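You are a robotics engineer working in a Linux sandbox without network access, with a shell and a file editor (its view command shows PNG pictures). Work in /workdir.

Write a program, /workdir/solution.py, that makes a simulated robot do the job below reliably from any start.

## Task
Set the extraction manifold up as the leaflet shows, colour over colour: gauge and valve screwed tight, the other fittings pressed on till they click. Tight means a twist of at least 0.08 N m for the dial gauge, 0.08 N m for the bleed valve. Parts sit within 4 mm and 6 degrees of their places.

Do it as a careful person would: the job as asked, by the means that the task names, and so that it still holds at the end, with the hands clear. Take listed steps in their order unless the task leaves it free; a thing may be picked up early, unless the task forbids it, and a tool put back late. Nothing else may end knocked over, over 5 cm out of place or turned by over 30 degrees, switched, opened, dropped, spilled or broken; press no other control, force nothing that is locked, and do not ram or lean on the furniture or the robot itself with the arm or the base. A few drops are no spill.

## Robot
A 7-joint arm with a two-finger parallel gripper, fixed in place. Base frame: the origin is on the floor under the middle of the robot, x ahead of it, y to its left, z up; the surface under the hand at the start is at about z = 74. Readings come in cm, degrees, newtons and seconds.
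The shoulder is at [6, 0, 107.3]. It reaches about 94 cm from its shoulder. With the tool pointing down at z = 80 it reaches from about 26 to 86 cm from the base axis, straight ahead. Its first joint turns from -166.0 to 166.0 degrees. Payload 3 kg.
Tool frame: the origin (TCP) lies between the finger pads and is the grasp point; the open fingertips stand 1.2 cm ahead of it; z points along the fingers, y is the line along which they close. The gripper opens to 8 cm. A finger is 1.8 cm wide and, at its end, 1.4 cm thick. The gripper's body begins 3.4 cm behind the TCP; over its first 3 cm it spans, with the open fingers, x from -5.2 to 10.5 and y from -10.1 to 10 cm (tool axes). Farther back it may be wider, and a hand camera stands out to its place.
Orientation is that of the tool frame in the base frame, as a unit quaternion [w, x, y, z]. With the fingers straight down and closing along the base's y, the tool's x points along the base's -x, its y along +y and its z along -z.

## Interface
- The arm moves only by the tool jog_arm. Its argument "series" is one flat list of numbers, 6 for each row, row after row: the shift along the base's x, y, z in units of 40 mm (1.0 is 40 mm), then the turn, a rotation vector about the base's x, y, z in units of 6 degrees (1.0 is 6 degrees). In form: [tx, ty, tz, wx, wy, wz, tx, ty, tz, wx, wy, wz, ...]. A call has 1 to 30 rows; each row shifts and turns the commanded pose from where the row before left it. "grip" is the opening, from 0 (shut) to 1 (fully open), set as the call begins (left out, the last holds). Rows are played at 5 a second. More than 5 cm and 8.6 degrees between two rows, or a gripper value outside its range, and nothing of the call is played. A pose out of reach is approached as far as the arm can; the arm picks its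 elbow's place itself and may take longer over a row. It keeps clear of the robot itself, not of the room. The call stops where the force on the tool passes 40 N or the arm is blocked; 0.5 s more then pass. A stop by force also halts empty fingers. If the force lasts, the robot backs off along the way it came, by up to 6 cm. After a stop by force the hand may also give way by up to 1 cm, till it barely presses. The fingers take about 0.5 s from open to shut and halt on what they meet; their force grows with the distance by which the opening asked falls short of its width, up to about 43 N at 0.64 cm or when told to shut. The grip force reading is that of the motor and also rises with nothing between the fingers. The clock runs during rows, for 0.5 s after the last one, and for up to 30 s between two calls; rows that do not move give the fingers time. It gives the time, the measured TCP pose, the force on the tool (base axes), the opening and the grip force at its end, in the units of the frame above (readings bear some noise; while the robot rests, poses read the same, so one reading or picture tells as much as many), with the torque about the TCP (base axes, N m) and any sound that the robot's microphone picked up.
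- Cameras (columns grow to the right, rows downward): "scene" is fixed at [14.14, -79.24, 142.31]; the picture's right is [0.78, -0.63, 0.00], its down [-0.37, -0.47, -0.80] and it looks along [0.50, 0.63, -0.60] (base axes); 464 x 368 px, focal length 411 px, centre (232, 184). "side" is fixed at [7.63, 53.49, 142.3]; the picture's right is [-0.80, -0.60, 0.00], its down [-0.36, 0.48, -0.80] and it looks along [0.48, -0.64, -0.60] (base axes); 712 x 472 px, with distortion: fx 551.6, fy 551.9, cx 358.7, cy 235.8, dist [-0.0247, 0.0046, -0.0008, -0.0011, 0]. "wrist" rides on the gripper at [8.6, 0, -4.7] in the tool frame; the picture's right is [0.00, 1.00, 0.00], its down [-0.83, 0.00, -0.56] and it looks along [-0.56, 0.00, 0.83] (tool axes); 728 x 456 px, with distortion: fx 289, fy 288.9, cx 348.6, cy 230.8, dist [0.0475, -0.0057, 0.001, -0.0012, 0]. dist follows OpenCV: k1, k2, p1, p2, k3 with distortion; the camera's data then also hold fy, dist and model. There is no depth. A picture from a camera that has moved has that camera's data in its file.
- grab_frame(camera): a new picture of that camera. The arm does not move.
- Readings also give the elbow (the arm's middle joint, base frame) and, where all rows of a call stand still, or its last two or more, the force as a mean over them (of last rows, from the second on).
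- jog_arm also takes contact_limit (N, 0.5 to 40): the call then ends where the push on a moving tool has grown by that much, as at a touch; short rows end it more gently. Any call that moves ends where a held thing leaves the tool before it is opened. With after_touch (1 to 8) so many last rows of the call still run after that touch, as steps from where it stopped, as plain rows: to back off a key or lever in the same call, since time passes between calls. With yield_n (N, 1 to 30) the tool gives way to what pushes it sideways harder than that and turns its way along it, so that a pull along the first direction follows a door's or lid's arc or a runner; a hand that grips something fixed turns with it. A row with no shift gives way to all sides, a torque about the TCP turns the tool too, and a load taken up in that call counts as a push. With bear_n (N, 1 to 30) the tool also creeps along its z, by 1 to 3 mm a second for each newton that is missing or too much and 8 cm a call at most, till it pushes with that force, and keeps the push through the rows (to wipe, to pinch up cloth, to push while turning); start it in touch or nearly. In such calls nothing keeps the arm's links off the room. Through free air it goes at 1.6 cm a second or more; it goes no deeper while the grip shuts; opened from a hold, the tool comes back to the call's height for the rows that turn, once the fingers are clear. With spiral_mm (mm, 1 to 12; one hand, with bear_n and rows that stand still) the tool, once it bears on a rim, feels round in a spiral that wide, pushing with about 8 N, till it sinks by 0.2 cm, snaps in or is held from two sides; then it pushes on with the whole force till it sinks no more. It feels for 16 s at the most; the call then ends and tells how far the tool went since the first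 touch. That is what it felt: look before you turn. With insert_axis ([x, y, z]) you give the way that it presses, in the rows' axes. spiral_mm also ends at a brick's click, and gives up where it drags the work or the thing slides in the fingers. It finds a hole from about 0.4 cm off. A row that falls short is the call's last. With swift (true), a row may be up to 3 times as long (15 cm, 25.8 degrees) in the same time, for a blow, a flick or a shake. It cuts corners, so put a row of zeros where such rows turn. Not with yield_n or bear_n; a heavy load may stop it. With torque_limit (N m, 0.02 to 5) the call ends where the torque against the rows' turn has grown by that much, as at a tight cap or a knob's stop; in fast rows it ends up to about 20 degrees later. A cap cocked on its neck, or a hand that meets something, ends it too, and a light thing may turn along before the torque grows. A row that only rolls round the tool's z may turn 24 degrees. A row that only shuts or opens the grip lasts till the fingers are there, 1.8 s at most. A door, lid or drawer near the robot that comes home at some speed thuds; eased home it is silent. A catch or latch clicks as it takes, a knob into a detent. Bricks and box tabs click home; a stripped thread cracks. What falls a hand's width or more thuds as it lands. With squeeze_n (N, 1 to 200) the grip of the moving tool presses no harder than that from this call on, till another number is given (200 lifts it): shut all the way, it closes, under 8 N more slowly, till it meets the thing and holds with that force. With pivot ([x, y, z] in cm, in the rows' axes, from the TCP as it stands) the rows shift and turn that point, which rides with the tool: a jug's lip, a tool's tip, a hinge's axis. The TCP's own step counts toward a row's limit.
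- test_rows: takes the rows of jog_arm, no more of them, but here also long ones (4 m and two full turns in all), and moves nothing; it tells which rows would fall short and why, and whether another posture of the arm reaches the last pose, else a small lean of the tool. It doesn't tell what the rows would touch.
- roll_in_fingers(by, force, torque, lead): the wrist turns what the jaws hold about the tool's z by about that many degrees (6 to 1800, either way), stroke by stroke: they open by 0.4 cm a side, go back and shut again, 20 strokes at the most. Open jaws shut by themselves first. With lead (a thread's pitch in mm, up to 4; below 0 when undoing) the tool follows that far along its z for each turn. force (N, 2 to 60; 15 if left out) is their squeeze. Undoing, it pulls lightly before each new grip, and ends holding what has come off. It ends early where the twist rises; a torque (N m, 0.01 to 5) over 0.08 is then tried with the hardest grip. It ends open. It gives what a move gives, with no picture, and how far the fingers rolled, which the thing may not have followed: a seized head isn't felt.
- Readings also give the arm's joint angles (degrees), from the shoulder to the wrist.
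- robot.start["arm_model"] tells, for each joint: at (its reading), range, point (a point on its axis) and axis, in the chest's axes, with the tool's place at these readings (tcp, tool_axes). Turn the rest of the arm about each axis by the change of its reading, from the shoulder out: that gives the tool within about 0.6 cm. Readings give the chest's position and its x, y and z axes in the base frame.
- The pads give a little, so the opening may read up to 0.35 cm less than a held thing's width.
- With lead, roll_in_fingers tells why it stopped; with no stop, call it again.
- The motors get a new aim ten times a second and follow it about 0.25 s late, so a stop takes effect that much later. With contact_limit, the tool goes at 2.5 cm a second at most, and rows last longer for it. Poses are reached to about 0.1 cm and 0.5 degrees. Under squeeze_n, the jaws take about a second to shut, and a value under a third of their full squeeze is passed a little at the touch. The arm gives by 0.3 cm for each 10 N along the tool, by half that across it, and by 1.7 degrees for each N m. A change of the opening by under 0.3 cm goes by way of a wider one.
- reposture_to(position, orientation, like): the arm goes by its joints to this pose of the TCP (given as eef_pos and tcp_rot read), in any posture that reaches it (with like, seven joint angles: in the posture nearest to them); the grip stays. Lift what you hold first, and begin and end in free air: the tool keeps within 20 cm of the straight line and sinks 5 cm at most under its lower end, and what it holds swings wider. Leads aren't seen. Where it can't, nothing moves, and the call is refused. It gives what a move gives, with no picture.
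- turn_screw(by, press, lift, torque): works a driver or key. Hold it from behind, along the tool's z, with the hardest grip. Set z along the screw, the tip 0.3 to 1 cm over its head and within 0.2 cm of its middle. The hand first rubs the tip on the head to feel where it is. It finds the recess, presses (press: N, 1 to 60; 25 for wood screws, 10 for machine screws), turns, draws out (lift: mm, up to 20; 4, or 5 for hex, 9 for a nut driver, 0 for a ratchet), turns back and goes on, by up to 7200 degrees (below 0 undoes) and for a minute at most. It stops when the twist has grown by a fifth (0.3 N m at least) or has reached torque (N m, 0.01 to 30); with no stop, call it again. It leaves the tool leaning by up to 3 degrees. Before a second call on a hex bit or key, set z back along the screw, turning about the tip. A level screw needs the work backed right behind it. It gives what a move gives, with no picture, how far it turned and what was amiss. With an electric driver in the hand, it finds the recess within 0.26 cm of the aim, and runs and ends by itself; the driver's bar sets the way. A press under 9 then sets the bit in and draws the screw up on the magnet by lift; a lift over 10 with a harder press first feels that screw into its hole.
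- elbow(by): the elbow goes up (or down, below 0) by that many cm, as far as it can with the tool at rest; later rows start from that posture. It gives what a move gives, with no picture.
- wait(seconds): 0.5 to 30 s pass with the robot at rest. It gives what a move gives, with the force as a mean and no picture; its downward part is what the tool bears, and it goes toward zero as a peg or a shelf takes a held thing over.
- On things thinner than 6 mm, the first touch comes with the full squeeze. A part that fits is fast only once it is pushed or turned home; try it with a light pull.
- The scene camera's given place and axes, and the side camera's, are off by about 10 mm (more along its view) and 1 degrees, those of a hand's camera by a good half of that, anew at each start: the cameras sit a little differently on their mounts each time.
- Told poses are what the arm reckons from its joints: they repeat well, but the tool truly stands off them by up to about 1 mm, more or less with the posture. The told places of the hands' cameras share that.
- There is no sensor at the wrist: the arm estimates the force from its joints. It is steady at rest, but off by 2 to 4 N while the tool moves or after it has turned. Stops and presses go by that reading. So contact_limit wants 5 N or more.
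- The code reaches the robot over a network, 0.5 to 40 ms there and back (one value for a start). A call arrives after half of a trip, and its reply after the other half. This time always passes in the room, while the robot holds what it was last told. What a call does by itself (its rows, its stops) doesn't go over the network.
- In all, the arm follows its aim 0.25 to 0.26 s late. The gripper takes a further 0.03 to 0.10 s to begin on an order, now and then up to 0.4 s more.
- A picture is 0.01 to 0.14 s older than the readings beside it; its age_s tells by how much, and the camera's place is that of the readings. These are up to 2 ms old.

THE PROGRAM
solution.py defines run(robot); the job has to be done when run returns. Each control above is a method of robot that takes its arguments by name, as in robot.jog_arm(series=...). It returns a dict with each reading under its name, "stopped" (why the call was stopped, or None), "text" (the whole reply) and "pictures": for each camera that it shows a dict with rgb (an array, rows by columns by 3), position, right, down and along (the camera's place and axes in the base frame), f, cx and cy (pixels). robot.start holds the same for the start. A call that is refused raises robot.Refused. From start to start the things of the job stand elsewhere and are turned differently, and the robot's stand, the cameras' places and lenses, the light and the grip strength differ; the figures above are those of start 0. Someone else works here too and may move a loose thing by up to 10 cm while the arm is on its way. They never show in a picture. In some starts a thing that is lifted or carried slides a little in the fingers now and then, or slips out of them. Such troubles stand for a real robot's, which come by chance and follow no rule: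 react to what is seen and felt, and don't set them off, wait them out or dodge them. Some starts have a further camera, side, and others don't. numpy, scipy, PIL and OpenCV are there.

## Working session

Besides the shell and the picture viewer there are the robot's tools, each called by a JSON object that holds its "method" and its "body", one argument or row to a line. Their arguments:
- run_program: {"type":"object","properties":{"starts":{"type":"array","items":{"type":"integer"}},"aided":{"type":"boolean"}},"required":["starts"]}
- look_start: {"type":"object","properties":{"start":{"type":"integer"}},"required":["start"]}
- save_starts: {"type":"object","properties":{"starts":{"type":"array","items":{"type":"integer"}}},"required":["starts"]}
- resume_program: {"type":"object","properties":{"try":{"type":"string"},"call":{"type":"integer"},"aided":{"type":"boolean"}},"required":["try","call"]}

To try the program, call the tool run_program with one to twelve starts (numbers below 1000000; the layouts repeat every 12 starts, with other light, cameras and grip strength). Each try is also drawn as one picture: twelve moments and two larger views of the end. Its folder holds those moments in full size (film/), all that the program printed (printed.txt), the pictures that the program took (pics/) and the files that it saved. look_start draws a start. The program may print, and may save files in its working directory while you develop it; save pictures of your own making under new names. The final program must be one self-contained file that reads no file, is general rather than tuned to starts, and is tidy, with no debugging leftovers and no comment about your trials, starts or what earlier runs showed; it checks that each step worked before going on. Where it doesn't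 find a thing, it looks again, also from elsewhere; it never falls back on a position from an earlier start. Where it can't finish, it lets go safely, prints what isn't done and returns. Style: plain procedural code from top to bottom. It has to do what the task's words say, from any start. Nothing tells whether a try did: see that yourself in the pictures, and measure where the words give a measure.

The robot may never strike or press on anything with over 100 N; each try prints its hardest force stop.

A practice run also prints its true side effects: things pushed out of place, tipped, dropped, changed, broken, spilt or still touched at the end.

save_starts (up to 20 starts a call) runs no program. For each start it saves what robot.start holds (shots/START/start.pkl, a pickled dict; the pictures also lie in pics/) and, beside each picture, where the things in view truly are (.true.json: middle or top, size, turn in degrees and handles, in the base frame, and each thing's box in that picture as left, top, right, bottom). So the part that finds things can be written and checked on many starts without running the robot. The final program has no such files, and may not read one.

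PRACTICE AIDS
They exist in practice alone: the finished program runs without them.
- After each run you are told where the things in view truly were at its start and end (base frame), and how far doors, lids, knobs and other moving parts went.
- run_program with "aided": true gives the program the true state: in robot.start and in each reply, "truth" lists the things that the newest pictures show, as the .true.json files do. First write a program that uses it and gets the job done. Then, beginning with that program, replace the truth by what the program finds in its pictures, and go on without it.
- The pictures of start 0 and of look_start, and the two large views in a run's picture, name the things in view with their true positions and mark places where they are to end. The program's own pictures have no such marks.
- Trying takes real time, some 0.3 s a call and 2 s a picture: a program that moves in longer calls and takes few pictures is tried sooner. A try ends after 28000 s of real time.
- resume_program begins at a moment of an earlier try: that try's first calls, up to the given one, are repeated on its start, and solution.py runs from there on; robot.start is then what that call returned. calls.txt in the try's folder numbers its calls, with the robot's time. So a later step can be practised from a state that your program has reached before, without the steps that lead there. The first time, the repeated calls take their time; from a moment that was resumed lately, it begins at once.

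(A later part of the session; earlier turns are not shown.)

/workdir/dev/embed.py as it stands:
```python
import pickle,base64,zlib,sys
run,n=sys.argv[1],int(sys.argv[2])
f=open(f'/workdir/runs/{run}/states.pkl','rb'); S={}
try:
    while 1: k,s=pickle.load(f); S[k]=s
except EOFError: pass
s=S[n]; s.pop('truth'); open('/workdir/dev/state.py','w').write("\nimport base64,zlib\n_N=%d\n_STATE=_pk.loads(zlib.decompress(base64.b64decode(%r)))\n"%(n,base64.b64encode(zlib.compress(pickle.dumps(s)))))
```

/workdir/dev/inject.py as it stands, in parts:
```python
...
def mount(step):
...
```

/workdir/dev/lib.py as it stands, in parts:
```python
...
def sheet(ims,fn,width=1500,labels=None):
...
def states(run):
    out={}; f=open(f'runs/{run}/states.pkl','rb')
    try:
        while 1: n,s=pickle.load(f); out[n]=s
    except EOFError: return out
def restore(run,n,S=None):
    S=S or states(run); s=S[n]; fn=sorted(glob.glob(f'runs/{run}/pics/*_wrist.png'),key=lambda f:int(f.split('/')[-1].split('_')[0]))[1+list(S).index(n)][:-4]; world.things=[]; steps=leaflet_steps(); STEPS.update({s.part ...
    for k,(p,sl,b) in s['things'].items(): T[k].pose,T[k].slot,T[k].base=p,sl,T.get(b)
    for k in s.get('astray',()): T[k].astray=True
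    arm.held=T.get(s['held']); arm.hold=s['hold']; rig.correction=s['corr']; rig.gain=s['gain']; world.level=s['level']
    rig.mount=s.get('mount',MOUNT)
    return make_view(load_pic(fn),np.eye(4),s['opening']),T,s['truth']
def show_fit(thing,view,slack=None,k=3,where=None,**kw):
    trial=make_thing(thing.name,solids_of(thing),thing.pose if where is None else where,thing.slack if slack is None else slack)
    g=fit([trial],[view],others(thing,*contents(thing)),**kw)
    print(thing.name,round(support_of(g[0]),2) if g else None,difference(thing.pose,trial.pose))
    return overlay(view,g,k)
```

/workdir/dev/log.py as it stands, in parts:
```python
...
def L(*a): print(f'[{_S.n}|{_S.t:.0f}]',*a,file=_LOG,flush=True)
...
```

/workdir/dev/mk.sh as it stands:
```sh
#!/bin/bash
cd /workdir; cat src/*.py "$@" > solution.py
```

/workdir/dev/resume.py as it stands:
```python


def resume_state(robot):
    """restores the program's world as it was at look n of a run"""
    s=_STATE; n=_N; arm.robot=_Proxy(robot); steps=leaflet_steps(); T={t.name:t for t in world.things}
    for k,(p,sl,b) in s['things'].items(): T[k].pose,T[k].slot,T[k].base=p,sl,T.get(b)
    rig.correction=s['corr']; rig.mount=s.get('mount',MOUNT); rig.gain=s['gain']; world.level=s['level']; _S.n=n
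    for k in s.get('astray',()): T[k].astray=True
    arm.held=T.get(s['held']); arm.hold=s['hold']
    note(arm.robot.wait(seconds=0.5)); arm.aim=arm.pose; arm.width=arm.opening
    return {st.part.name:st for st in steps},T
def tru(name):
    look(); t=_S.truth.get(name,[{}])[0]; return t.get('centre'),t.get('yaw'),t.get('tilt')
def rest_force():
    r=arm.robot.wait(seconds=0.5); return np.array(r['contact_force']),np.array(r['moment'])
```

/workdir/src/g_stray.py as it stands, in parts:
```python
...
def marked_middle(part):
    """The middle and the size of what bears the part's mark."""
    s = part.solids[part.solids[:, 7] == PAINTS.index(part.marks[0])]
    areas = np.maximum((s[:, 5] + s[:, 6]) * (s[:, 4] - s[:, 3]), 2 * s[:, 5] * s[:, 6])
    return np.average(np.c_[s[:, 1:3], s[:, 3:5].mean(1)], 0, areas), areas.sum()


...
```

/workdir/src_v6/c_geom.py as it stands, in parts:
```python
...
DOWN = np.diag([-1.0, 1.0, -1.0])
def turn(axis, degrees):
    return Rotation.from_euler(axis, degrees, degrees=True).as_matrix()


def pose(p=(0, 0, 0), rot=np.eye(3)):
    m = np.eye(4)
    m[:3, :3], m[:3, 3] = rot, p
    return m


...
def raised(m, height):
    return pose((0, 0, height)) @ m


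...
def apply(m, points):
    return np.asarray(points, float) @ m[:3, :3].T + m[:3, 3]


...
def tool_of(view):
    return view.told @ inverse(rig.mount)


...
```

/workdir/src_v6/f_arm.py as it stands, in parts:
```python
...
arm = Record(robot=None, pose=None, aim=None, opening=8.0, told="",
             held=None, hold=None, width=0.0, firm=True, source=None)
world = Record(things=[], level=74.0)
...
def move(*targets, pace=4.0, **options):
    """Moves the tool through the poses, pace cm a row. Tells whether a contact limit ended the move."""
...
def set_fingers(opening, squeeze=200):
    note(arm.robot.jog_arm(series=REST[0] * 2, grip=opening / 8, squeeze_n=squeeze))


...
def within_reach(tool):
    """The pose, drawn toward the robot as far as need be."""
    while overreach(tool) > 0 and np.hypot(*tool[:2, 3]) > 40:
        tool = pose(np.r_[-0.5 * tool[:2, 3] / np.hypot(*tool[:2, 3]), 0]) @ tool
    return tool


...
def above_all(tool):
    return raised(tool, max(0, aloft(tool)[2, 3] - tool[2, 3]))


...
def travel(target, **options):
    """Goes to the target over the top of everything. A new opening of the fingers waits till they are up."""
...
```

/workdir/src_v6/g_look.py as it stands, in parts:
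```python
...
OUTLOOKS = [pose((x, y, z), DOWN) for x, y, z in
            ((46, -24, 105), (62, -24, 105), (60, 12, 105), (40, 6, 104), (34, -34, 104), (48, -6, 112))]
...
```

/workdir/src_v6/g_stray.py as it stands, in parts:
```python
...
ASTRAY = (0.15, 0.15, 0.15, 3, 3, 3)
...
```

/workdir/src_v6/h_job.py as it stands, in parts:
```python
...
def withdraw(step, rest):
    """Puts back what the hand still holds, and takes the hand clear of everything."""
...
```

```bash
cd /workdir && cat > dev/x.py <<'EOF'

class _Next(Exception): pass
def run(robot):
    St,T=resume_state(robot); step=St['valve']; arm.firm=True
    def stop(step,seat): raise _Next
    real=screw
    home=T['tray'].pose@T['valve'].slot
    spots=[(60,-62),(45,-66),(58,52)]
    for i,(x,y) in enumerate(spots):
        yaw=np.degrees(np.arctan2(y,x))
        tool=within_reach(pose((x,y,world.level+4.2),turn('z',yaw)@turn('y',-35)@DOWN))
        L('=== spot',tool[:3,3])
        travel(tool); part,arm.held=arm.held,None; set_fingers(6); move(raised(arm.aim,4))
        part.base,part.pose,part.near=T['tray'],home,np.r_[55,-25,world.level]
        travel(above_all(OUTLOOKS[0]))
        _feel=globals()['feel_in']
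        def feel(st,seat,force,beyond):
            if force==8 and i<len(spots)-1: raise _Next
            return _feel(st,seat,force,beyond)
        globals()['feel_in']=feel
        try: mount(step)
        except _Next: L('=== recovered')
        except Trouble as e: L('=== failed',e); return
        finally: globals()['feel_in']=_feel
    withdraw(step,OUTLOOKS[0])
EOF
python3 dev/embed.py 034_start53 223; dev/mk.sh dev/log.py dev/state.py dev/resume.py dev/x.py
```

```text
(no output)
```

{"method": "resume_program", "body": {
  "try": "034_start53",
  "call": 223,
  "aided": true
}}

```text
start 53: the program ran to its end; ended at 4805 s after 1953 calls; force stops 0; side effects: none; picture: runs/047_start53/film.png
truly, at the start (base frame, cm): manifold tank middle [58.2, -11.5, 79.7], turned -109.0 degrees; collection rack middle [69.1, 16.1, 78.9], turned -100.0 degrees; tank gasket middle [44.4, 15.9, 74.5], turned -84.0 degrees; manifold lid middle [71.4, -38.6, 77.0], turned -92.0 degrees; red banded tube middle [86.0, 13.3, 78.9], turned -77.0 degrees; yellow banded tube middle [84.0, 21.9, 78.9], turned -77.0 degrees; green banded tube middle [87.0, 9.0, 78.9], turned -77.0 degrees; blue banded tube middle [85.0, 17.6, 78.9], turned -77.0 degrees; dial gauge middle [58.3, -31.2, 77.1], turned -111.0 degrees; bleed valve middle [55.5, -38.5, 76.9], turned -111.0 degrees; hose nipple middle [53.9, -42.6, 77.4], turned -111.0 degrees; port stopper middle [47.3, -44.7, 76.5], turned -111.0 degrees; port stopper middle [52.3, -46.7, 76.5], turned -111.0 degrees; red stopcock middle [51.7, -32.2, 77.2], turned -111.0 degrees; yellow stopcock middle [48.5, -40.4, 77.2], turned -111.0 degrees; green stopcock middle [53.3, -28.2, 77.2], turned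 -111.0 degrees
truly, at the end (base frame, cm): manifold tank middle [58.2, -11.5, 79.7], turned -109.0 degrees; collection rack middle [58.3, -11.4, 79.9], turned -109.0 degrees; tank gasket middle [58.2, -11.5, 85.3], turned -109.0 degrees; manifold lid middle [58.0, -11.5, 86.3], turned -109.0 degrees; red banded tube middle [57.9, -6.2, 79.7], turned -101.0 degrees; yellow banded tube middle [56.9, -9.3, 79.7], turned -109.0 degrees; green banded tube middle [56.0, -12.2, 79.7], turned -110.0 degrees; blue banded tube middle [54.9, -15.2, 79.7], turned -108.0 degrees; dial gauge middle [63.0, -5.6, 89.0], turned 168.0 degrees; bleed valve middle [60.3, -62.3, 75.2], turned -136.0 degrees; hose nipple middle [53.9, -42.6, 77.4], turned -111.0 degrees; port stopper middle [47.3, -44.7, 76.5], turned -112.0 degrees; port stopper middle [52.3, -46.7, 76.5], turned -111.0 degrees; red stopcock middle [51.7, -32.3, 77.2], turned -112.0 degrees; yellow stopcock middle [48.5, -40.4, 77.2], turned -112.0 degrees; green stopcock middle [53.3, -28.2, 77.2], turned -112.0 degrees
Trouble: the valve does not stay in one place.
Trouble: the valve does not stay in one place.
Trouble: the valve does not stay in one place.
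Trouble: the valve does not stay in one place.
Trouble: the valve does not stay in one place.
Trouble: the valve does not stay in one place.
Trouble: the valve does not stay in one place.
Trouble: the valve does not stay in one place.
Trouble: the valve does not stay in one place.
Trouble: the valve does not stay in one place.
Trouble: the valve does not stay in one place.
Trouble: the valve does not stay in one place.
```

```bash
cd /workdir && head -70 runs/047_start53/log.txt | cut -c1-200
```

```text
[224|442] === spot [ 60.   -62.    78.13]
[229|460] mount valve
[229|460]  * find_stray valve
[231|461]    nearest_fi fit valve 0.00 d [ 0.    0.    0.   -0.02  0.03 -0.  ] err [-20.41 -13.11   1.68] yaw 24.6 tilt 0.1/90
[233|465]    nearest_fi fit valve 0.00 d [ 0.  0.  0. -0. -0.  0.] err [-20.41 -13.11   1.69] yaw 24.6 tilt 0.0/90
[235|471]    nearest_fi fit valve 0.01 d [ 0.07  0.01  0.05 -0.08  0.61  0.  ] err [-20.34 -13.1    1.5 ] yaw 24.5 tilt 0.6/90
[237|475]    nearest_fi fit valve 0.01 d [ 0.01  0.05  0.04 -0.41  0.1  -0.  ] err [-20.4  -13.06   1.6 ] yaw 24.5 tilt 0.4/90
[239|476]    nearest_fi fit valve 0.04 d [-0.01  0.07  0.06 -0.6  -0.1  -0.  ] err [-20.42 -13.04   1.65] yaw 24.6 tilt 0.6/90
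[241|479]    nearest_fi fit valve 0.00 d [ 0.    0.    0.   -0.01  0.03 -0.  ] err [-20.41 -13.11   1.68] yaw 24.5 tilt 0.1/90
[243|481]    nearest_fi fit valve 0.00 d [ 0.03  0.02  0.03 -0.19  0.24 -0.  ] err [-20.39 -13.09   1.59] yaw 24.5 tilt 0.3/90
[245|483]    nearest_fi fit valve 0.09 d [ 0.03  0.04  0.08 -0.44  0.36 -0.01] err [-20.38 -13.07   1.54] yaw 24.5 tilt 0.6/90
[247|485]    nearest_fi fit valve 0.00 d [0. 0. 0. 0. 0. 0.] err [-20.41 -13.11   1.69] yaw 24.6 tilt 0.0/90
[249|489]    nearest_fi fit valve 0.00 d [-0.    0.01  0.01 -0.11 -0.03  0.  ] err [-20.42 -13.1    1.68] yaw 24.6 tilt 0.1/90
[252|501]    inspected fit valve 0.00 d [0. 0. 0. 0. 0. 0.] err [-20.41 -13.11   1.69] yaw 24.6 tilt 0.0/90
[256|512]    inspected fit valve 0.00 d [0. 0. 0. 0. 0. 0.] err [-20.41 -13.11   1.69] yaw 24.6 tilt 0.0/90
[256|512]  * likeliest [ 60.4 -62.4  75.3] tilt 103 bear 133 sup 0.45 true ([60.3, -62.3, 75.2], -136.0, 90) cpu 3.1
[260|530]    still_ther fit valve 0.20 d [ 0.01  0.    0.   -0.62 -0.13  0.01] err [-0.07  0.01 -0.12] yaw 81.1 tilt 102.7/90
[260|530]  * find_stray valve
[263|536]    nearest_fi fit valve 0.47 d [-0.   -0.02  0.03  0.21 -0.29  0.  ] err [-0.08 -0.04 -0.1 ] yaw 81.0 tilt 102.6/90
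[265|540]    nearest_fi fit valve 0.68 d [ 0.03  0.01 -0.06  0.7   0.27  0.  ] err [-0.04 -0.03 -0.19] yaw 81.4 tilt 103.2/90
[267|542]    nearest_fi fit valve 0.67 d [ 0.02 -0.02 -0.07  0.22  0.12 -0.  ] err [-0.05 -0.04 -0.19] yaw 81.3 tilt 103.0/90
[269|545]    nearest_fi fit valve 0.50 d [-0.01 -0.02 -0.02  0.34 -0.1  -0.  ] err [-0.09 -0.04 -0.14] yaw 81.2 tilt 102.8/90
[271|546]    nearest_fi fit valve 0.47 d [-0.03 -0.   -0.05  0.59 -0.57 -0.01] err [-0.13 -0.03 -0.17] yaw 80.9 tilt 102.3/90
[273|548]    nearest_fi fit valve 0.00 d [0. 0. 0. 0. 0. 0.] err [-0.07 -0.01 -0.13] yaw 81.2 tilt 102.9/90
[275|550]    nearest_fi fit valve 0.00 d [0. 0. 0. 0. 0. 0.] err [-0.07 -0.01 -0.13] yaw 81.2 tilt 102.9/90
[277|552]    nearest_fi fit valve 0.00 d [0. 0. 0. 0. 0. 0.] err [-0.07 -0.01 -0.13] yaw 81.2 tilt 102.9/90
[279|554]    nearest_fi fit valve 0.00 d [0. 0. 0. 0. 0. 0.] err [-0.07 -0.01 -0.13] yaw 81.2 tilt 102.9/90
[281|558]    nearest_fi fit valve 0.64 d [ 0.01 -0.05  0.03  0.69 -0.19 -0.  ] err [-0.07 -0.08 -0.09] yaw 81.1 tilt 102.7/90
[284|570]    inspected fit valve 0.55 d [-0.01  0.02 -0.01  0.61 -0.84 -0.  ] err [-0.12 -0.01 -0.13] yaw 80.7 tilt 102.1/90
[288|581]    inspected fit valve 0.42 d [ 0.03 -0.    0.05  0.63 -0.2  -0.  ] err [-0.05 -0.03 -0.08] yaw 81.1 tilt 102.7/90
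[288|581]  * likeliest [ 60.4 -62.4  75.3] tilt 103 bear 132 sup 0.49 true ([60.3, -62.3, 75.2], -136.0, 90) cpu 2.9
[292|598]    still_ther fit valve 0.17 d [ 0.02  0.02 -0.04 -0.62 -0.11  0.  ] err [-0.08  0.02 -0.13] yaw 92.5 tilt 102.6/90
[292|598]  * find_stray valve
[295|605]    nearest_fi fit valve 0.61 d [ 0.01 -0.    0.03  0.06 -0.17 -0.  ] err [-0.09 -0.03 -0.07] yaw 92.6 tilt 102.6/90
[297|608]    nearest_fi fit valve 0.67 d [ 0.04 -0.02 -0.09  0.61  0.41  0.  ] err [-0.04 -0.06 -0.18] yaw 92.4 tilt 103.1/90
[299|610]    nearest_fi fit valve 0.74 d [ 0.03  0.01 -0.05 -0.03  0.36 -0.  ] err [-0.05 -0.01 -0.15] yaw 92.4 tilt 103.1/90
[301|614]    nearest_fi fit valve 0.66 d [-0.01 -0.04 -0.01  0.39 -0.13 -0.  ] err [-0.1  -0.07 -0.11] yaw 92.5 tilt 102.6/90
[303|615]    nearest_fi fit valve 0.42 d [-0.03  0.02 -0.04  0.06 -0.56 -0.01] err [-0.14 -0.01 -0.13] yaw 92.7 tilt 102.2/90
[305|617]    nearest_fi fit valve 0.00 d [0. 0. 0. 0. 0. 0.] err [-0.09 -0.02 -0.1 ] yaw 92.5 tilt 102.7/90
[307|619]    nearest_fi fit valve 0.00 d [0. 0. 0. 0. 0. 0.] err [-0.09 -0.02 -0.1 ] yaw 92.5 tilt 102.7/90
[309|621]    nearest_fi fit valve 0.00 d [0. 0. 0. 0. 0. 0.] err [-0.09 -0.02 -0.1 ] yaw 92.5 tilt 102.7/90
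[311|623]    nearest_fi fit valve 0.00 d [0. 0. 0. 0. 0. 0.] err [-0.09 -0.02 -0.1 ] yaw 92.5 tilt 102.7/90
[313|627]    nearest_fi fit valve 0.67 d [ 0.01 -0.04  0.02  0.44 -0.11 -0.  ] err [-0.09 -0.07 -0.08] yaw 92.5 tilt 102.6/90
[316|639]    inspected fit valve 0.59 d [ 0.01 -0.   -0.04 -0.46 -0.52 -0.  ] err [-0.1  -0.01 -0.14] yaw 92.7 tilt 102.2/90
[320|650]    inspected fit valve 0.53 d [ 0.03 -0.01  0.04  0.52 -0.13 -0.  ] err [-0.06 -0.05 -0.06] yaw 92.5 tilt 102.6/90
[320|650]  * likeliest [ 60.4 -62.4  75.3] tilt 102 bear 133 sup 0.53 true ([60.3, -62.3, 75.2], -136.0, 90) cpu 3.0
[324|667]    still_ther fit valve 0.12 d [ 0.03  0.01 -0.02 -0.03  0.03  0.  ] err [-0.03 -0.01 -0.12] yaw 94.2 tilt 102.1/90
[324|667]  * find_stray valve
[327|674]    nearest_fi fit valve 0.53 d [ 0.01  0.02  0.02  0.42 -0.16  0.  ] err [-0.06 -0.02 -0.08] yaw 94.3 tilt 101.9/90
[329|677]    nearest_fi fit valve 0.68 d [ 0.04  0.   -0.08  0.29  0.59  0.  ] err [ 0.   -0.03 -0.18] yaw 94.0 tilt 102.7/90
[331|679]    nearest_fi fit valve 0.65 d [ 0.02 -0.01 -0.04 -0.21  0.19  0.  ] err [-0.04 -0.03 -0.14] yaw 94.1 tilt 102.3/90
[333|682]    nearest_fi fit valve 0.48 d [-0.   -0.04 -0.    0.6   0.04 -0.  ] err [-0.06 -0.08 -0.1 ] yaw 94.2 tilt 102.1/90
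[335|684]    nearest_fi fit valve 0.42 d [-0.03  0.02 -0.04  0.25 -0.55 -0.02] err [-0.11 -0.01 -0.14] yaw 94.5 tilt 101.6/90
[337|686]    nearest_fi fit valve 0.00 d [0. 0. 0. 0. 0. 0.] err [-0.06 -0.02 -0.1 ] yaw 94.2 tilt 102.1/90
[339|689]    nearest_fi fit valve 0.00 d [0. 0. 0. 0. 0. 0.] err [-0.06 -0.02 -0.1 ] yaw 94.2 tilt 102.1/90
[341|691]    nearest_fi fit valve 0.00 d [0. 0. 0. 0. 0. 0.] err [-0.06 -0.02 -0.1 ] yaw 94.2 tilt 102.1/90
[343|693]    nearest_fi fit valve 0.00 d [0. 0. 0. 0. 0. 0.] err [-0.06 -0.02 -0.1 ] yaw 94.2 tilt 102.1/90
[345|697]    nearest_fi fit valve 0.67 d [ 0.   -0.04  0.01  0.66 -0.14  0.  ] err [-0.06 -0.09 -0.09] yaw 94.3 tilt 102.0/90
[348|709]    inspected fit valve 0.58 d [ 0.01  0.02 -0.03  0.53 -0.49  0.  ] err [-0.07 -0.02 -0.13] yaw 94.4 tilt 101.6/90
[352|720]    inspected fit valve 0.42 d [ 0.02 -0.01  0.03  0.45 -0.02 -0.  ] err [-0.04 -0.05 -0.07] yaw 94.2 tilt 102.1/90
[352|720]  * likeliest [ 60.4 -62.4  75.3] tilt 103 bear 133 sup 0.52 true ([60.3, -62.3, 75.2], -136.0, 90) cpu 3.3
[356|738]    still_ther fit valve 0.12 d [ 0.02  0.04 -0.02 -0.74 -0.13 -0.  ] err [-0.05  0.03 -0.13] yaw 92.7 tilt 103.1/90
[356|738]  * find_stray valve
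[359|744]    nearest_fi fit valve 0.61 d [ 0.01  0.01  0.03  0.46 -0.36  0.  ] err [-0.06 -0.04 -0.08] yaw 92.7 tilt 102.8/90
[361|748]    nearest_fi fit valve 0.71 d [ 0.04  0.   -0.08  0.18  0.49  0.  ] err [-0.01 -0.03 -0.19] yaw 92.5 tilt 103.7/90
[363|750]    nearest_fi fit valve 0.70 d [ 0.02 -0.03 -0.06 -0.22  0.34 -0.  ] err [-0.03 -0.05 -0.17] yaw 92.5 tilt 103.5/90
[365|753]    nearest_fi fit valve 0.35 d [-0.02 -0.03 -0.03  0.34 -0.22 -0.01] err [-0.09 -0.07 -0.14] yaw 92.7 tilt 103.0/90
[367|755]    nearest_fi fit valve 0.50 d [-0.04  0.02 -0.05 -0.05 -0.74 -0.01] err [-0.12 -0.   -0.16] yaw 92.9 tilt 102.5/90
[369|757]    nearest_fi fit valve 0.00 d [0. 0. 0. 0. 0. 0.] err [-0.06 -0.03 -0.11] yaw 92.6 tilt 103.2/90
[371|759]    nearest_fi fit valve 0.00 d [0. 0. 0. 0. 0. 0.] err [-0.06 -0.03 -0.11] yaw 92.6 tilt 103.2/90
```

```bash
cd /workdir && cat > /tmp/t.py <<'EOF'
import sys; sys.path.insert(0,'dev')
from lib import *
run='047_start53'; S=states(run)
fs=sorted(glob.glob(f'runs/{run}/pics/*_wrist.png'),key=lambda f:int(f.split('/')[-1].split('_')[0])); print(len(fs),len(S),fs[:3],list(S)[:3])
ims=[]
off=len(fs)-len(S)
for n in (252,256,260,292):
    ims.append(cv2.imread(fs[off+list(S).index(n)])[::-1,::-1])
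sheet(ims,'o.png')
EOF
python3 /tmp/t.py
```

```text
793 792 ['runs/047_start53/pics/260_wrist.png', 'runs/047_start53/pics/269_wrist.png', 'runs/047_start53/pics/271_wrist.png'] [231, 233, 235]
```

View /workdir/o.png

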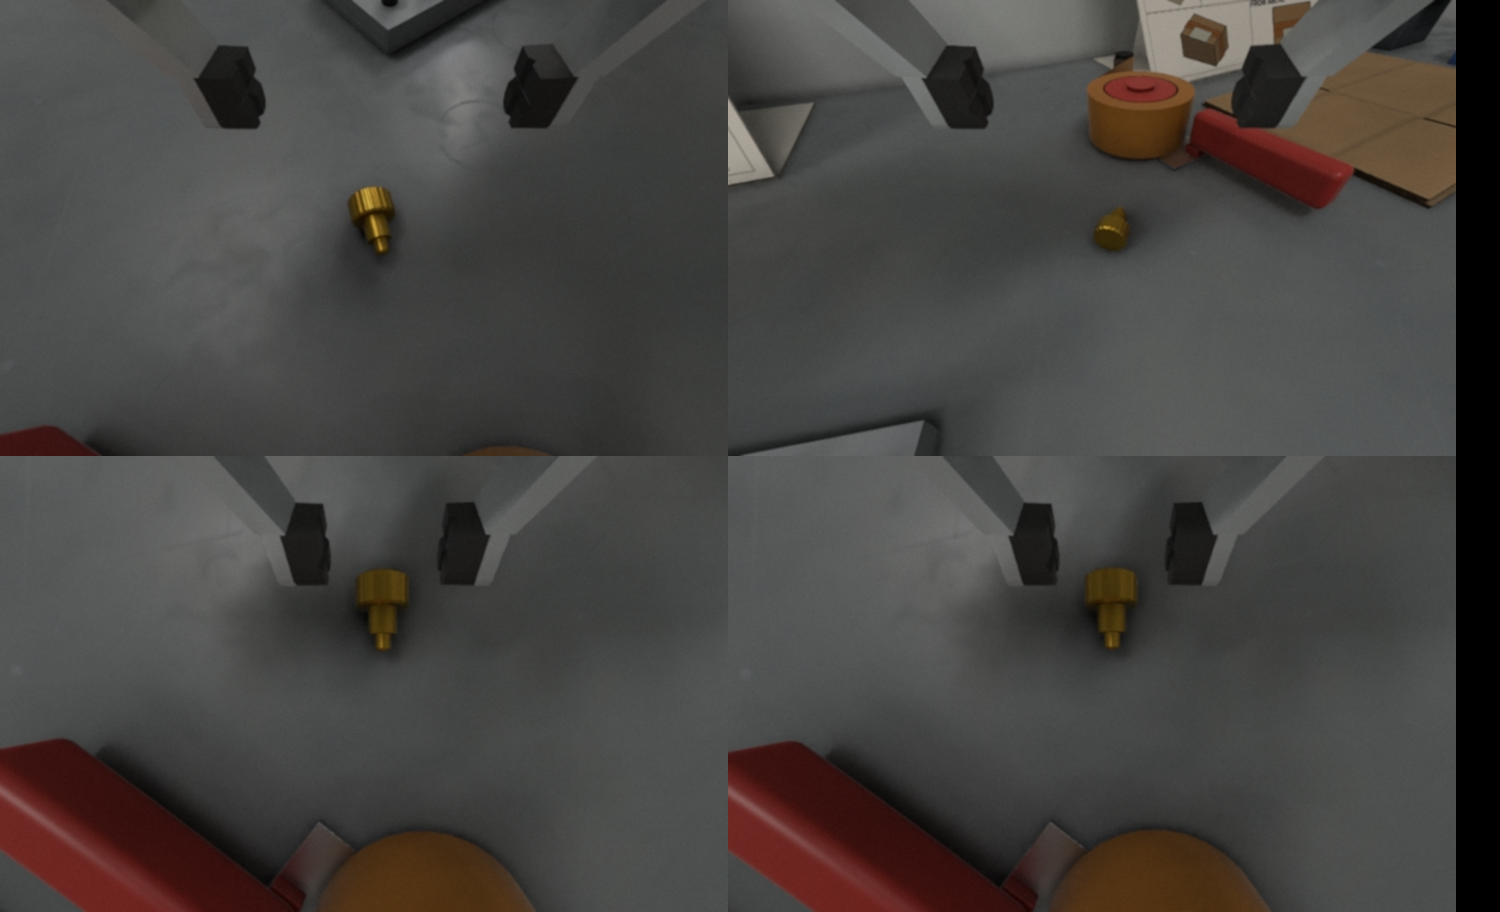

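```bash
cd /workdir && cat src/d_fit.py && sed -n 1,40p src/b_models.py && sed -n 1,30p src/e_search.py
```

```text
# ---------------------------------------------------------------- fitting outlines to pictures

def make_thing(name, solids, where=None, slack=None):
    """slack: how far the pose may differ from where it is expected (three shifts, three turns).
    base: the thing that it rests on or in, if it is not loose. near: the spot above which it left the fingers.
    astray: whether a part is neither where it was laid out nor fast in its place."""
    solids = np.array(solids, float)
    return Record(name=name, solids=solids, pose=where, slack=slack, base=None, near=None, astray=False,
                  lean=np.eye(4), big=solids[:, 5].max() > 5)


def slack_about(m, slack):
    """Slack that is given in another frame, as rows of motions of a thing whose pose in that frame is m."""
    motions = np.diag(np.array(slack, float))
    shifts = motions[:, :3] + np.cross(np.radians(motions[:, 3:]), m[:3, 3])
    return np.c_[shifts @ m[:3, :3], motions[:, 3:] @ m[:3, :3]]


def corners_of(thing):
    """The eight corners of the box round each solid, in the base frame."""
    return apply(thing.pose, [[(x + i * hx, y + j * hy, z) for i, j in CORNERS for z in (z0, z1)]
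                              for _, x, y, z0, z1, hx, hy, _, _ in thing.solids])


def fingers_in(view):
    half = view.opening / 2
    solids = []
    for side in (-1, 1):
        solids += [box(0, side * (half + 0.7), -1.2, 1.35, 2.1, 1.6, "vague", 0),
                   box(0, side * (half + 1.3), -2.4, -0.4, 2.3, 2.3, "vague", 0),
                   box(0, side * (half + 1.7), -4.5, -2.4, 2.5, 2.6, "vague", 0)]
    return make_thing("fingers", solids, tool_of(view))


def cast(things, eye, rays):
    """For each ray the distance, the paint and the upward facing of the first solid that it meets."""
    best = np.full(len(rays), np.inf)
    paint, top = np.zeros(len(rays), int), np.ones(len(rays), bool)
    for thing in things:
        s = thing.solids[thing.solids[:, 7] != PAINTS.index("glass")]
        o = apply(inverse(thing.pose), eye)
        d = rays @ thing.pose[:3, :3] + 1e-12
        dx, dy, dz = d[:, :1], d[:, 1:2], d[:, 2:]
        ox, oy = o[0] - s[:, 1], o[1] - s[:, 2]
        z0, z1 = (s[:, 3] - o[2]) / dz, (s[:, 4] - o[2]) / dz
        x0, x1, y0, y1 = (-s[:, 5] - ox) / dx, (s[:, 5] - ox) / dx, (-s[:, 6] - oy) / dy, (s[:, 6] - oy) / dy
        a, b = dx * dx + dy * dy, dx * ox + dy * oy
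        square = b * b - a * (ox * ox + oy * oy - s[:, 5] ** 2)
        root = np.sqrt(np.maximum(square, 0))
        is_rod = s[:, 0] == 1
        enter = np.where(is_rod, (-b - root) / a, np.maximum(np.minimum(x0, x1), np.minimum(y0, y1)))
        leave = np.where(is_rod, (-b + root) / a, np.minimum(np.maximum(x0, x1), np.maximum(y0, y1)))
        near = np.maximum(enter, np.minimum(z0, z1))
        near[(near >= np.minimum(leave, np.maximum(z0, z1))) | (near < 0)] = np.inf
        first = near.argmin(1)
        rows = np.arange(len(rays))
        closer = near[rows, first] < best
        best[closer] = near[rows, first][closer]
        paint[closer] = s[first, 7][closer]
        top[closer] = (near[rows, first] > enter[rows, first])[closer]
    return best, paint, top


def outline(solids, eye, spacing):
    """Points and directions along the edges of the solids, with each point's solid."""
    points, directions, owners = [], [], []

    def line(a, b, owner):
        n = int(np.clip(np.linalg.norm(b - a) / spacing, 0, 30))
        points.append(a + np.outer((np.arange(n) + 0.5) / max(n, 1), b - a))
        directions.append(np.tile((b - a) / np.linalg.norm(b - a), (n, 1)))
        owners.append(np.full(n, owner))

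    for i, (is_rod, x, y, z0, z1, hx, hy, _, fit) in enumerate(solids):
        if not fit:
            continue
        levels = (z0, z1) if z1 - z0 > 0.05 else (z1,)
        if is_rod:
            n = int(np.clip(2 * np.pi * hx / spacing, 12, 48))
            c, s = np.cos(np.arange(n) * 2 * np.pi / n), np.sin(np.arange(n) * 2 * np.pi / n)
            for z in levels:
                points.append(np.c_[x + hx * c, y + hx * s, np.full(n, z)])
                directions.append(np.c_[-s, c, np.zeros(n)])
                owners.append(np.full(n, i))
            away = np.hypot(eye[0] - x, eye[1] - y)
            angles = np.arctan2(eye[1] - y, eye[0] - x) + np.array([-1, 1]) * np.arccos(min(1, hx / (away + 1e-9)))
            uprights = np.c_[x + hx * np.cos(angles), y + hx * np.sin(angles)]
        else:
            uprights = np.array(CORNERS) * (hx, hy) + (x, y)
            for z in levels:
                for k in range(4):
                    line(np.r_[uprights[k - 1], z], np.r_[uprights[k], z], i)
        for corner in uprights:
            line(np.r_[corner, z0], np.r_[corner, z1], i)
    return np.vstack(points), np.vstack(directions), np.concatenate(owners)


def visible_edges(view, thing, scene):
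    """The points of the thing's outline that the view shows, and the change of colour across each
    (zero for steel against grey, which may be the lighter or the darker)."""
    camera = camera_of(view)
    to_camera = inverse(camera) @ thing.pose
    eye = inverse(to_camera)[:3, 3]
    points, directions, owners = outline(thing.solids, eye, 4 * np.linalg.norm(eye) / view.focal[0])
    seen = apply(to_camera, points)
    pixels = project(view, seen)
    size = np.array(view.image.shape[1::-1])
    keep = (seen[:, 2] > 3) & (pixels > 6).all(1) & (pixels < size - 7).all(1)
    points, directions, owners, seen = points[keep], directions[keep], owners[keep], seen[keep]
    distance = np.linalg.norm(seen, axis=1)
    rays = seen / distance[:, None]
    along = directions @ to_camera[:3, :3].T
    across = np.cross(rays, along)
    across /= np.linalg.norm(across, axis=1, keepdims=True) + 1e-9
    probes = np.vstack([rays + across * k / view.focal[0] for k in (-2.2, -0.3, 0.3, 2.2)])
    others = [other for other in scene if other is not thing and other.pose is not None]
    depth, paint, top = (a.reshape(4, -1) for a in cast(
        [thing, fingers_in(view)] + others, camera[:3, 3], probes @ camera[:3, :3].T))
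    colour = RGB[paint] * np.where(top, 1.0, 0.8)[..., None]
    change = colour[2] - colour[1]
    shiny = (paint[1:3] == PAINTS.index("steel")).any(0) & (np.linalg.norm(change, axis=1) < 60)
    keep = (abs(np.minimum(depth[1], depth[2]) - distance) < 0.4) & (shiny | (np.linalg.norm(change, axis=1) > 12))
    change[shiny] = 0
    keep &= (paint[0] == paint[1]) & (paint[2] == paint[3]) & (paint != PAINTS.index("vague")).all(0)
    keep &= (paint[1] != paint[2]) | (paint[1] == PAINTS.index("tray"))
    pixels = project(view, seen)
    tangent = project(view, seen + 0.01 * along) - pixels
    normal = np.c_[-tangent[:, 1], tangent[:, 0]] / (np.linalg.norm(tangent, axis=1, keepdims=True) + 1e-12)
    normal *= np.sign(((project(view, seen + 0.01 * across) - pixels) * normal).sum(1, keepdims=True))
    return Record(view=view, thing=thing, points=points[keep], normal=normal[keep], change=change[keep],
                  owners=owners[keep], found=pixels[keep])


def search_edges(edges, reach):
    """Looks across each edge point, up to reach pixels either way, for its change of colour."""
    view, normal = edges.view, edges.normal
    pixels = edges.found
    steps = np.arange(-reach - 1.5, reach + 1.6, 0.5)
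    line = pixels[:, None] + steps[None, :, None] * normal[:, None]
    tangent = np.c_[normal[:, 1], -normal[:, 0]][:, None]
    profile = sum(sample(view.image, line + k * tangent) for k in (-1, 0, 1)) / 3
    slope = profile[:, 4:] - profile[:, :-4]
    contrast = np.linalg.norm(edges.change, axis=1)
    steepness = np.linalg.norm(slope, axis=2) + 1e-6
    match = np.maximum((slope * edges.change[:, None]).sum(2) / (contrast[:, None] + 1e-6), 0) ** 2 / steepness
    match, contrast = np.where(contrast[:, None] > 0, match, steepness), np.where(contrast > 0, contrast, 20)
    offsets = steps[2:-2]
    peak = (match[:, 1:-1] >= match[:, :-2]) & (match[:, 1:-1] > match[:, 2:])
    merit = np.minimum(match[:, 1:-1], contrast[:, None]) * peak * np.exp(-0.5 * (offsets[1:-1] / reach) ** 2)
    k, rows = merit.argmax(1) + 1, np.arange(len(pixels))
    before, at, after = match[rows, k - 1], match[rows, k], match[rows, k + 1]
    shift = offsets[k] + 0.25 * np.clip((before - after) / (before - 2 * at + after - 1e-9), -1, 1)
    edges.found = pixels + shift[:, None] * normal
    edges.trust = (merit.max(1) > 0) * (at > 3 + 0.1 * contrast) * np.clip(at / 25, 0.2, 1)


def edge_errors(edges):
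    """Pixels by which each edge point is off, and their change with the thing's and the camera's pose."""
    view = edges.view
    to_camera = inverse(camera_of(view)) @ edges.thing.pose
    seen = apply(to_camera, edges.points)
    error = ((project(view, seen) - edges.found) * edges.normal).sum(1)
    push = np.c_[edges.normal, -(edges.normal * seen[:, :2]).sum(1) / seen[:, 2]] * view.focal[0] / seen[:, 2:]
    own = push @ to_camera[:3, :3]
    return (error, np.c_[own, np.radians(np.cross(edges.points, own))],
            -np.c_[push, np.radians(np.cross(seen, push))])


def fit(things, views, scene=(), reaches=(8, 5, 3, 2), calibrate=False):
    """Moves the things till their outlines lie on the pictures; with calibrate, the camera's mount too."""
    scene = list(things) + [other for other in scene if all(other is not thing for thing in things)]
    expected = [thing.pose for thing in things]
    slack = [thing.slack for thing in things]
    if calibrate:
        slack += [(2, 2, 2, 2, 2, 2)] + [(0.03, 0.03, 0.03, 0.05, 0.05, 0.05)] * len(views)
    motions = block_diag(*[np.diag(s) if np.ndim(s) == 1 else s for s in slack])
    prior = np.linalg.inv(motions.T @ motions)
    for reach in reaches:
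        groups = [(i, j, visible_edges(view, thing, scene))
                  for i, thing in enumerate(things) for j, view in enumerate(views)]
        groups = [group for group in groups if len(group[2].points) > 3]
        for _, _, edges in groups:
            search_edges(edges, reach)
        for _ in range(4):
            state = [difference(a, thing.pose) for a, thing in zip(expected, things)]
            if calibrate:
                state += [difference(np.eye(4), m) for m in [rig.correction] + [view.offset for view in views]]
            normal, pull = prior.copy(), -prior @ np.ravel(state)
            for i, j, edges in groups:
                error, by_thing, by_camera = edge_errors(edges)
                blocks = [i, len(things), len(things) + 1 + j] if calibrate else [i]
                columns = np.ravel([range(6 * b, 6 * b + 6) for b in blocks])
                slopes = np.hstack([by_thing, by_camera, by_camera][:len(blocks)])
                weight = edges.trust / (1 + (error / (0.3 * reach)) ** 2) ** 2
                normal[np.ix_(columns, columns)] += slopes.T @ (slopes * weight[:, None])
                pull[columns] -= slopes.T @ (weight * error)
            steps = [step_pose(six) for six in np.linalg.solve(normal, pull).reshape(-1, 6)]
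            for thing, step in zip(things, steps):
                thing.pose = thing.pose @ step
            if calibrate:
                rig.correction = rig.correction @ steps[len(things)]
                for view, step in zip(views, steps[len(things) + 1:]):
                    view.offset = view.offset @ step
    return [edges for _, _, edges in groups]


def support_of(edges):
    """The share of the edge points that were found in place, in the direction where it is smallest."""
    error, slopes, _ = edge_errors(edges)
    telling = slopes[:, :3] ** 2
    good = (abs(error) < 1.2) & (edges.trust > 0)
    spare = 0.05 * telling.sum() + 3 * telling.max()
    return min((telling[good].sum(0) + spare * good.mean()) / (telling.sum(0) + spare)) * min(1, good.sum() / 15)


# ---------------------------------------------------------------- what the things look like

PAINT = dict(table=(92, 97, 100), white=(185, 185, 176), red=(160, 36, 32), yellow=(160, 130, 22),
             green=(32, 110, 55), blue=(40, 82, 165), brass=(125, 90, 18), grey=(105, 110, 116),
             black=(36, 36, 37), shade=(60, 62, 58), steel=(112, 114, 118), tray=(106, 111, 116),
             label=(170, 145, 25), colour=(100, 100, 70), vague=(0, 0, 0), glass=(0, 0, 0))
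PAINTS = list(PAINT)  # glass hides nothing; edges that border on something vague are not used
RGB = np.array(list(PAINT.values()), float)
COLOURS = ("red", "yellow", "green", "blue")


def box(x, y, z0, z1, length, width, paint, fit=1):
    """An upright box. With fit=0 it hides things and is in the way, but its edges are not looked for."""
    return [0, x, y, z0, z1, length / 2, width / 2, PAINTS.index(paint), fit]


def rod(x, y, z0, z1, diameter, paint, fit=1):
    return [1, x, y, z0, z1, diameter / 2, diameter / 2, PAINTS.index(paint), fit]


def spot(x, y, z, diameter, paint, fit=1):
    return rod(x, y, z, z + 0.01, diameter, paint, fit)


def frame(z0, z1, length, width, bar, paint, fit=1):
    return ([box(0, j * (width - bar) / 2, z0, z1, length, bar, paint, fit) for j in (-1, 1)]
            + [box(i * (length - bar) / 2, 0, z0, z1, bar, width - 2 * bar, paint, fit) for i in (-1, 1)])


# A thing's x runs along its length, to the right as the leaflet shows it; y points to its back.
ROW_Y = -2.0
ROW_X = dict(zip(COLOURS, (-4.8, -1.6, 1.6, 4.8)))
CORNERS = ((-1, -1), (1, -1), (1, 1), (-1, 1))

TANK = frame(0, 11.4, 21.0, 10.5, 0.85, "glass", 0) + [box(5.5, -5.26, 1.8, 3.0, 6.95, 0.02, "label")]
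TANK += [spot(8.8 * i, 3.6 * j, 0.04, 1.44, "black") for i, j in CORNERS]

RACK = [box(0, 0, 0, 0.3, 18.7, 8.2, "white"), box(0, -0.08, 4.2, 4.65, 16.0, 7.0, "white"),
        box(0, -2, 0.4, 1.1, 13.0, 2.8, "white", 0), box(0, 1.35, 4.65, 9.75, 4.4, 0.9, "white", 0)]
RACK += [rod(7.3 * i, 2.8 * j, 0.4, 4.2, 0.8, "white", 0) for i, j in CORNERS]
# ---------------------------------------------------------------- searching a picture for a thing

CELL = 0.4


def ramp(values, low, high):
    return np.clip((values - low) / (high - low), 0, 1)


def likeness(view, paint):
    """For each pixel of the view, how much it looks like the paint (0 to 1)."""
    if paint == "colour":
        return np.max([likeness(view, colour) for colour in COLOURS], 0)
    if paint == "steel":
        slopes = [cv2.Sobel(view.image.mean(2), cv2.CV_32F, *order) / 8 for order in ((1, 0), (0, 1))]
        return ramp(cv2.GaussianBlur(np.minimum(np.hypot(*slopes), 6), (0, 0), 2.5), 0.8, 3)
    tone = np.log((view.image + 10) / (RGB[0] + 10)).astype(np.float32)
    light = tone.mean(2)
    hue = tone - light[..., None]
    strength = np.linalg.norm(hue, axis=2)
    if paint == "white":
        return ramp(light, 0.1, 0.45) * ramp(strength, 0.35, 0.2)
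    if paint in ("black", "shade"):
        return ramp(light, 0.1, -0.6) * ramp(strength, 0.35, 0.2)
    wanted = np.log((np.array(PAINT[paint]) + 10) / (RGB[0] + 10))
    wanted = (wanted - wanted.mean()).astype(np.float32)
    wanted /= np.linalg.norm(wanted)
    return ramp(strength, 0.1, 0.45) * ramp(hue @ wanted / (strength + 1e-6), 0.75, 0.92)
```

```bash
cd /workdir && sed -n 40,85p src/b_models.py | grep -n -A3 -E "^VALVE|^NIPPLE|^STOPPER|^GAUGE"; cat > /tmp/t.py <<'EOF'
import sys; sys.path.insert(0,'dev')
from lib import *
run='047_start53'; S=states(run)
ims=[]
for n in (260,292,324):
    v,T,tr=restore(run,n,S); p=T['valve']; print(tr['valve'])
    ims.append(show_fit(p,v,ASTRAY,k=5))
    ims.append(show_fit(p,v,(0.3,0.3,0.3,10,10,10),k=5))
sheet(ims,'o.png')
EOF
python3 /tmp/t.py
```

```text
25:GAUGE = [rod(0, 0, 0, 1.8, 1.0, "brass", 0), rod(0, 0, 1.77, 3.75, 4.07, "black"), spot(0, 0, 3.8, 3.7, "white")]
26:VALVE = [rod(0, 0, 0, 0.8, 0.7, "brass", 0), rod(0, 0, 0.8, 2.1, 1.25, "brass"), rod(0, 0, 2.1, 3.3, 2.4, "brass")]
27:NIPPLE = [rod(0, 0, 0, 0.7, 0.55, "brass"), rod(0, 0, 0.7, 2.1, 1.4, "steel"), rod(0, 0, 2.1, 4.3, 0.8, "steel")]
28:STOPPER = [rod(0, 0, 0, 0.7, 0.4, "black"), rod(0, 0, 0.7, 2.3, 1.22, "black")]
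29-
30-
31-def stopcock(colour):
[{'name': 'bleed valve', 'centre': [60.3, -62.3, 75.2], 'size': [2.4, 2.4, 3.4], 'yaw': -136.0, 'tilt': 90, 'foot_top_z': [74.0, 76.4]}]
valve 0.2 [ 0.006  0.002 -0.007 -0.657 -0.293  0.011]
valve 0.26 [ 0.14  -0.119  0.091 -2.94  -1.118  0.179]
[{'name': 'bleed valve', 'centre': [60.3, -62.3, 75.2], 'size': [2.4, 2.4, 3.4], 'yaw': -136.0, 'tilt': 90, 'foot_top_z': [74.0, 76.4]}]
valve 0.17 [ 0.017  0.022 -0.036 -0.603 -0.114  0.006]
valve 0.14 [ 0.096 -0.042  0.106 -2.538  3.722  0.04 ]
[{'name': 'bleed valve', 'centre': [60.3, -62.3, 75.2], 'size': [2.4, 2.4, 3.4], 'yaw': -136.0, 'tilt': 90, 'foot_top_z': [74.0, 76.4]}]
valve 0.12 [ 0.027  0.011 -0.023 -0.002  0.001 -0.   ]
valve 0.14 [ 0.116 -0.015  0.1   -1.001  2.921 -0.041]
```

View /workdir/o.png

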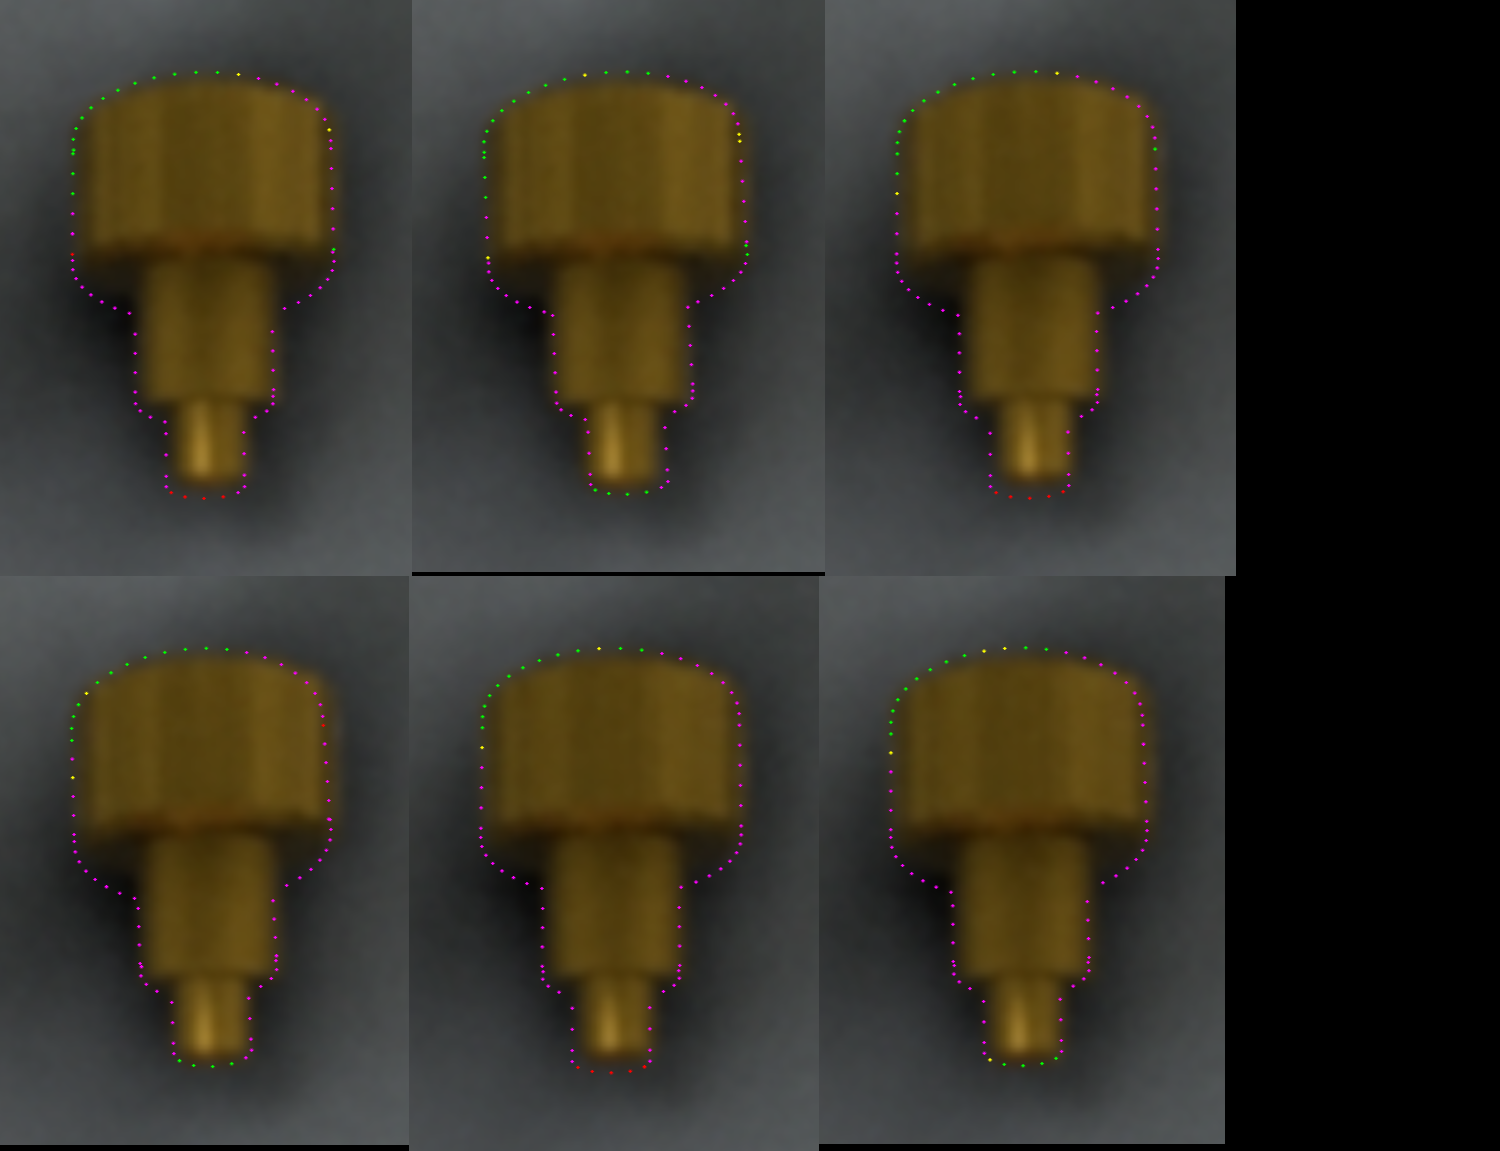

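```bash
cd /workdir && cat > dev/t62.py <<'EOF'
import sys; sys.path.insert(0,'dev')
from lib import *
import os
out=[]
for run in sorted(os.listdir('runs')):
    if not os.path.exists(f'runs/{run}/states.pkl') or int(run[:3])<18: continue
    try: S=states(run)
    except Exception as e: continue
    fs=glob.glob(f'runs/{run}/pics/*_wrist.png')
    if len(fs)!=len(S)+1: continue
    k=0
    for n,s in S.items():
        for name in s.get('astray',()):
            p=s['things'][name][0]
            if p is None or s['held'] or name in('rack','lid','gasket'): continue
            v,T,tr=restore(run,n,S); part=T[name]
            c=apply(p,marked_middle(part)[0])
            if np.linalg.norm(tool_of(v)[:3,3]-c)>7.5: continue
            if run.startswith('047') and k>3: continue
            k+=1
            out.append((run,n,name))
print(len(out)); pickle.dump(out,open('dev/hovers.pkl','wb'))
from collections import Counter; print(Counter(o[2].split()[-1] for o in out))
EOF
time python3 dev/t62.py
```

```text
50
Counter({'stopcock': 26, 'valve': 8, 'tube': 7, 'gauge': 5, 'nipple': 2, 'stopper': 2})
real	0m5.556s
user	0m5.280s
sys	0m0.333s
```

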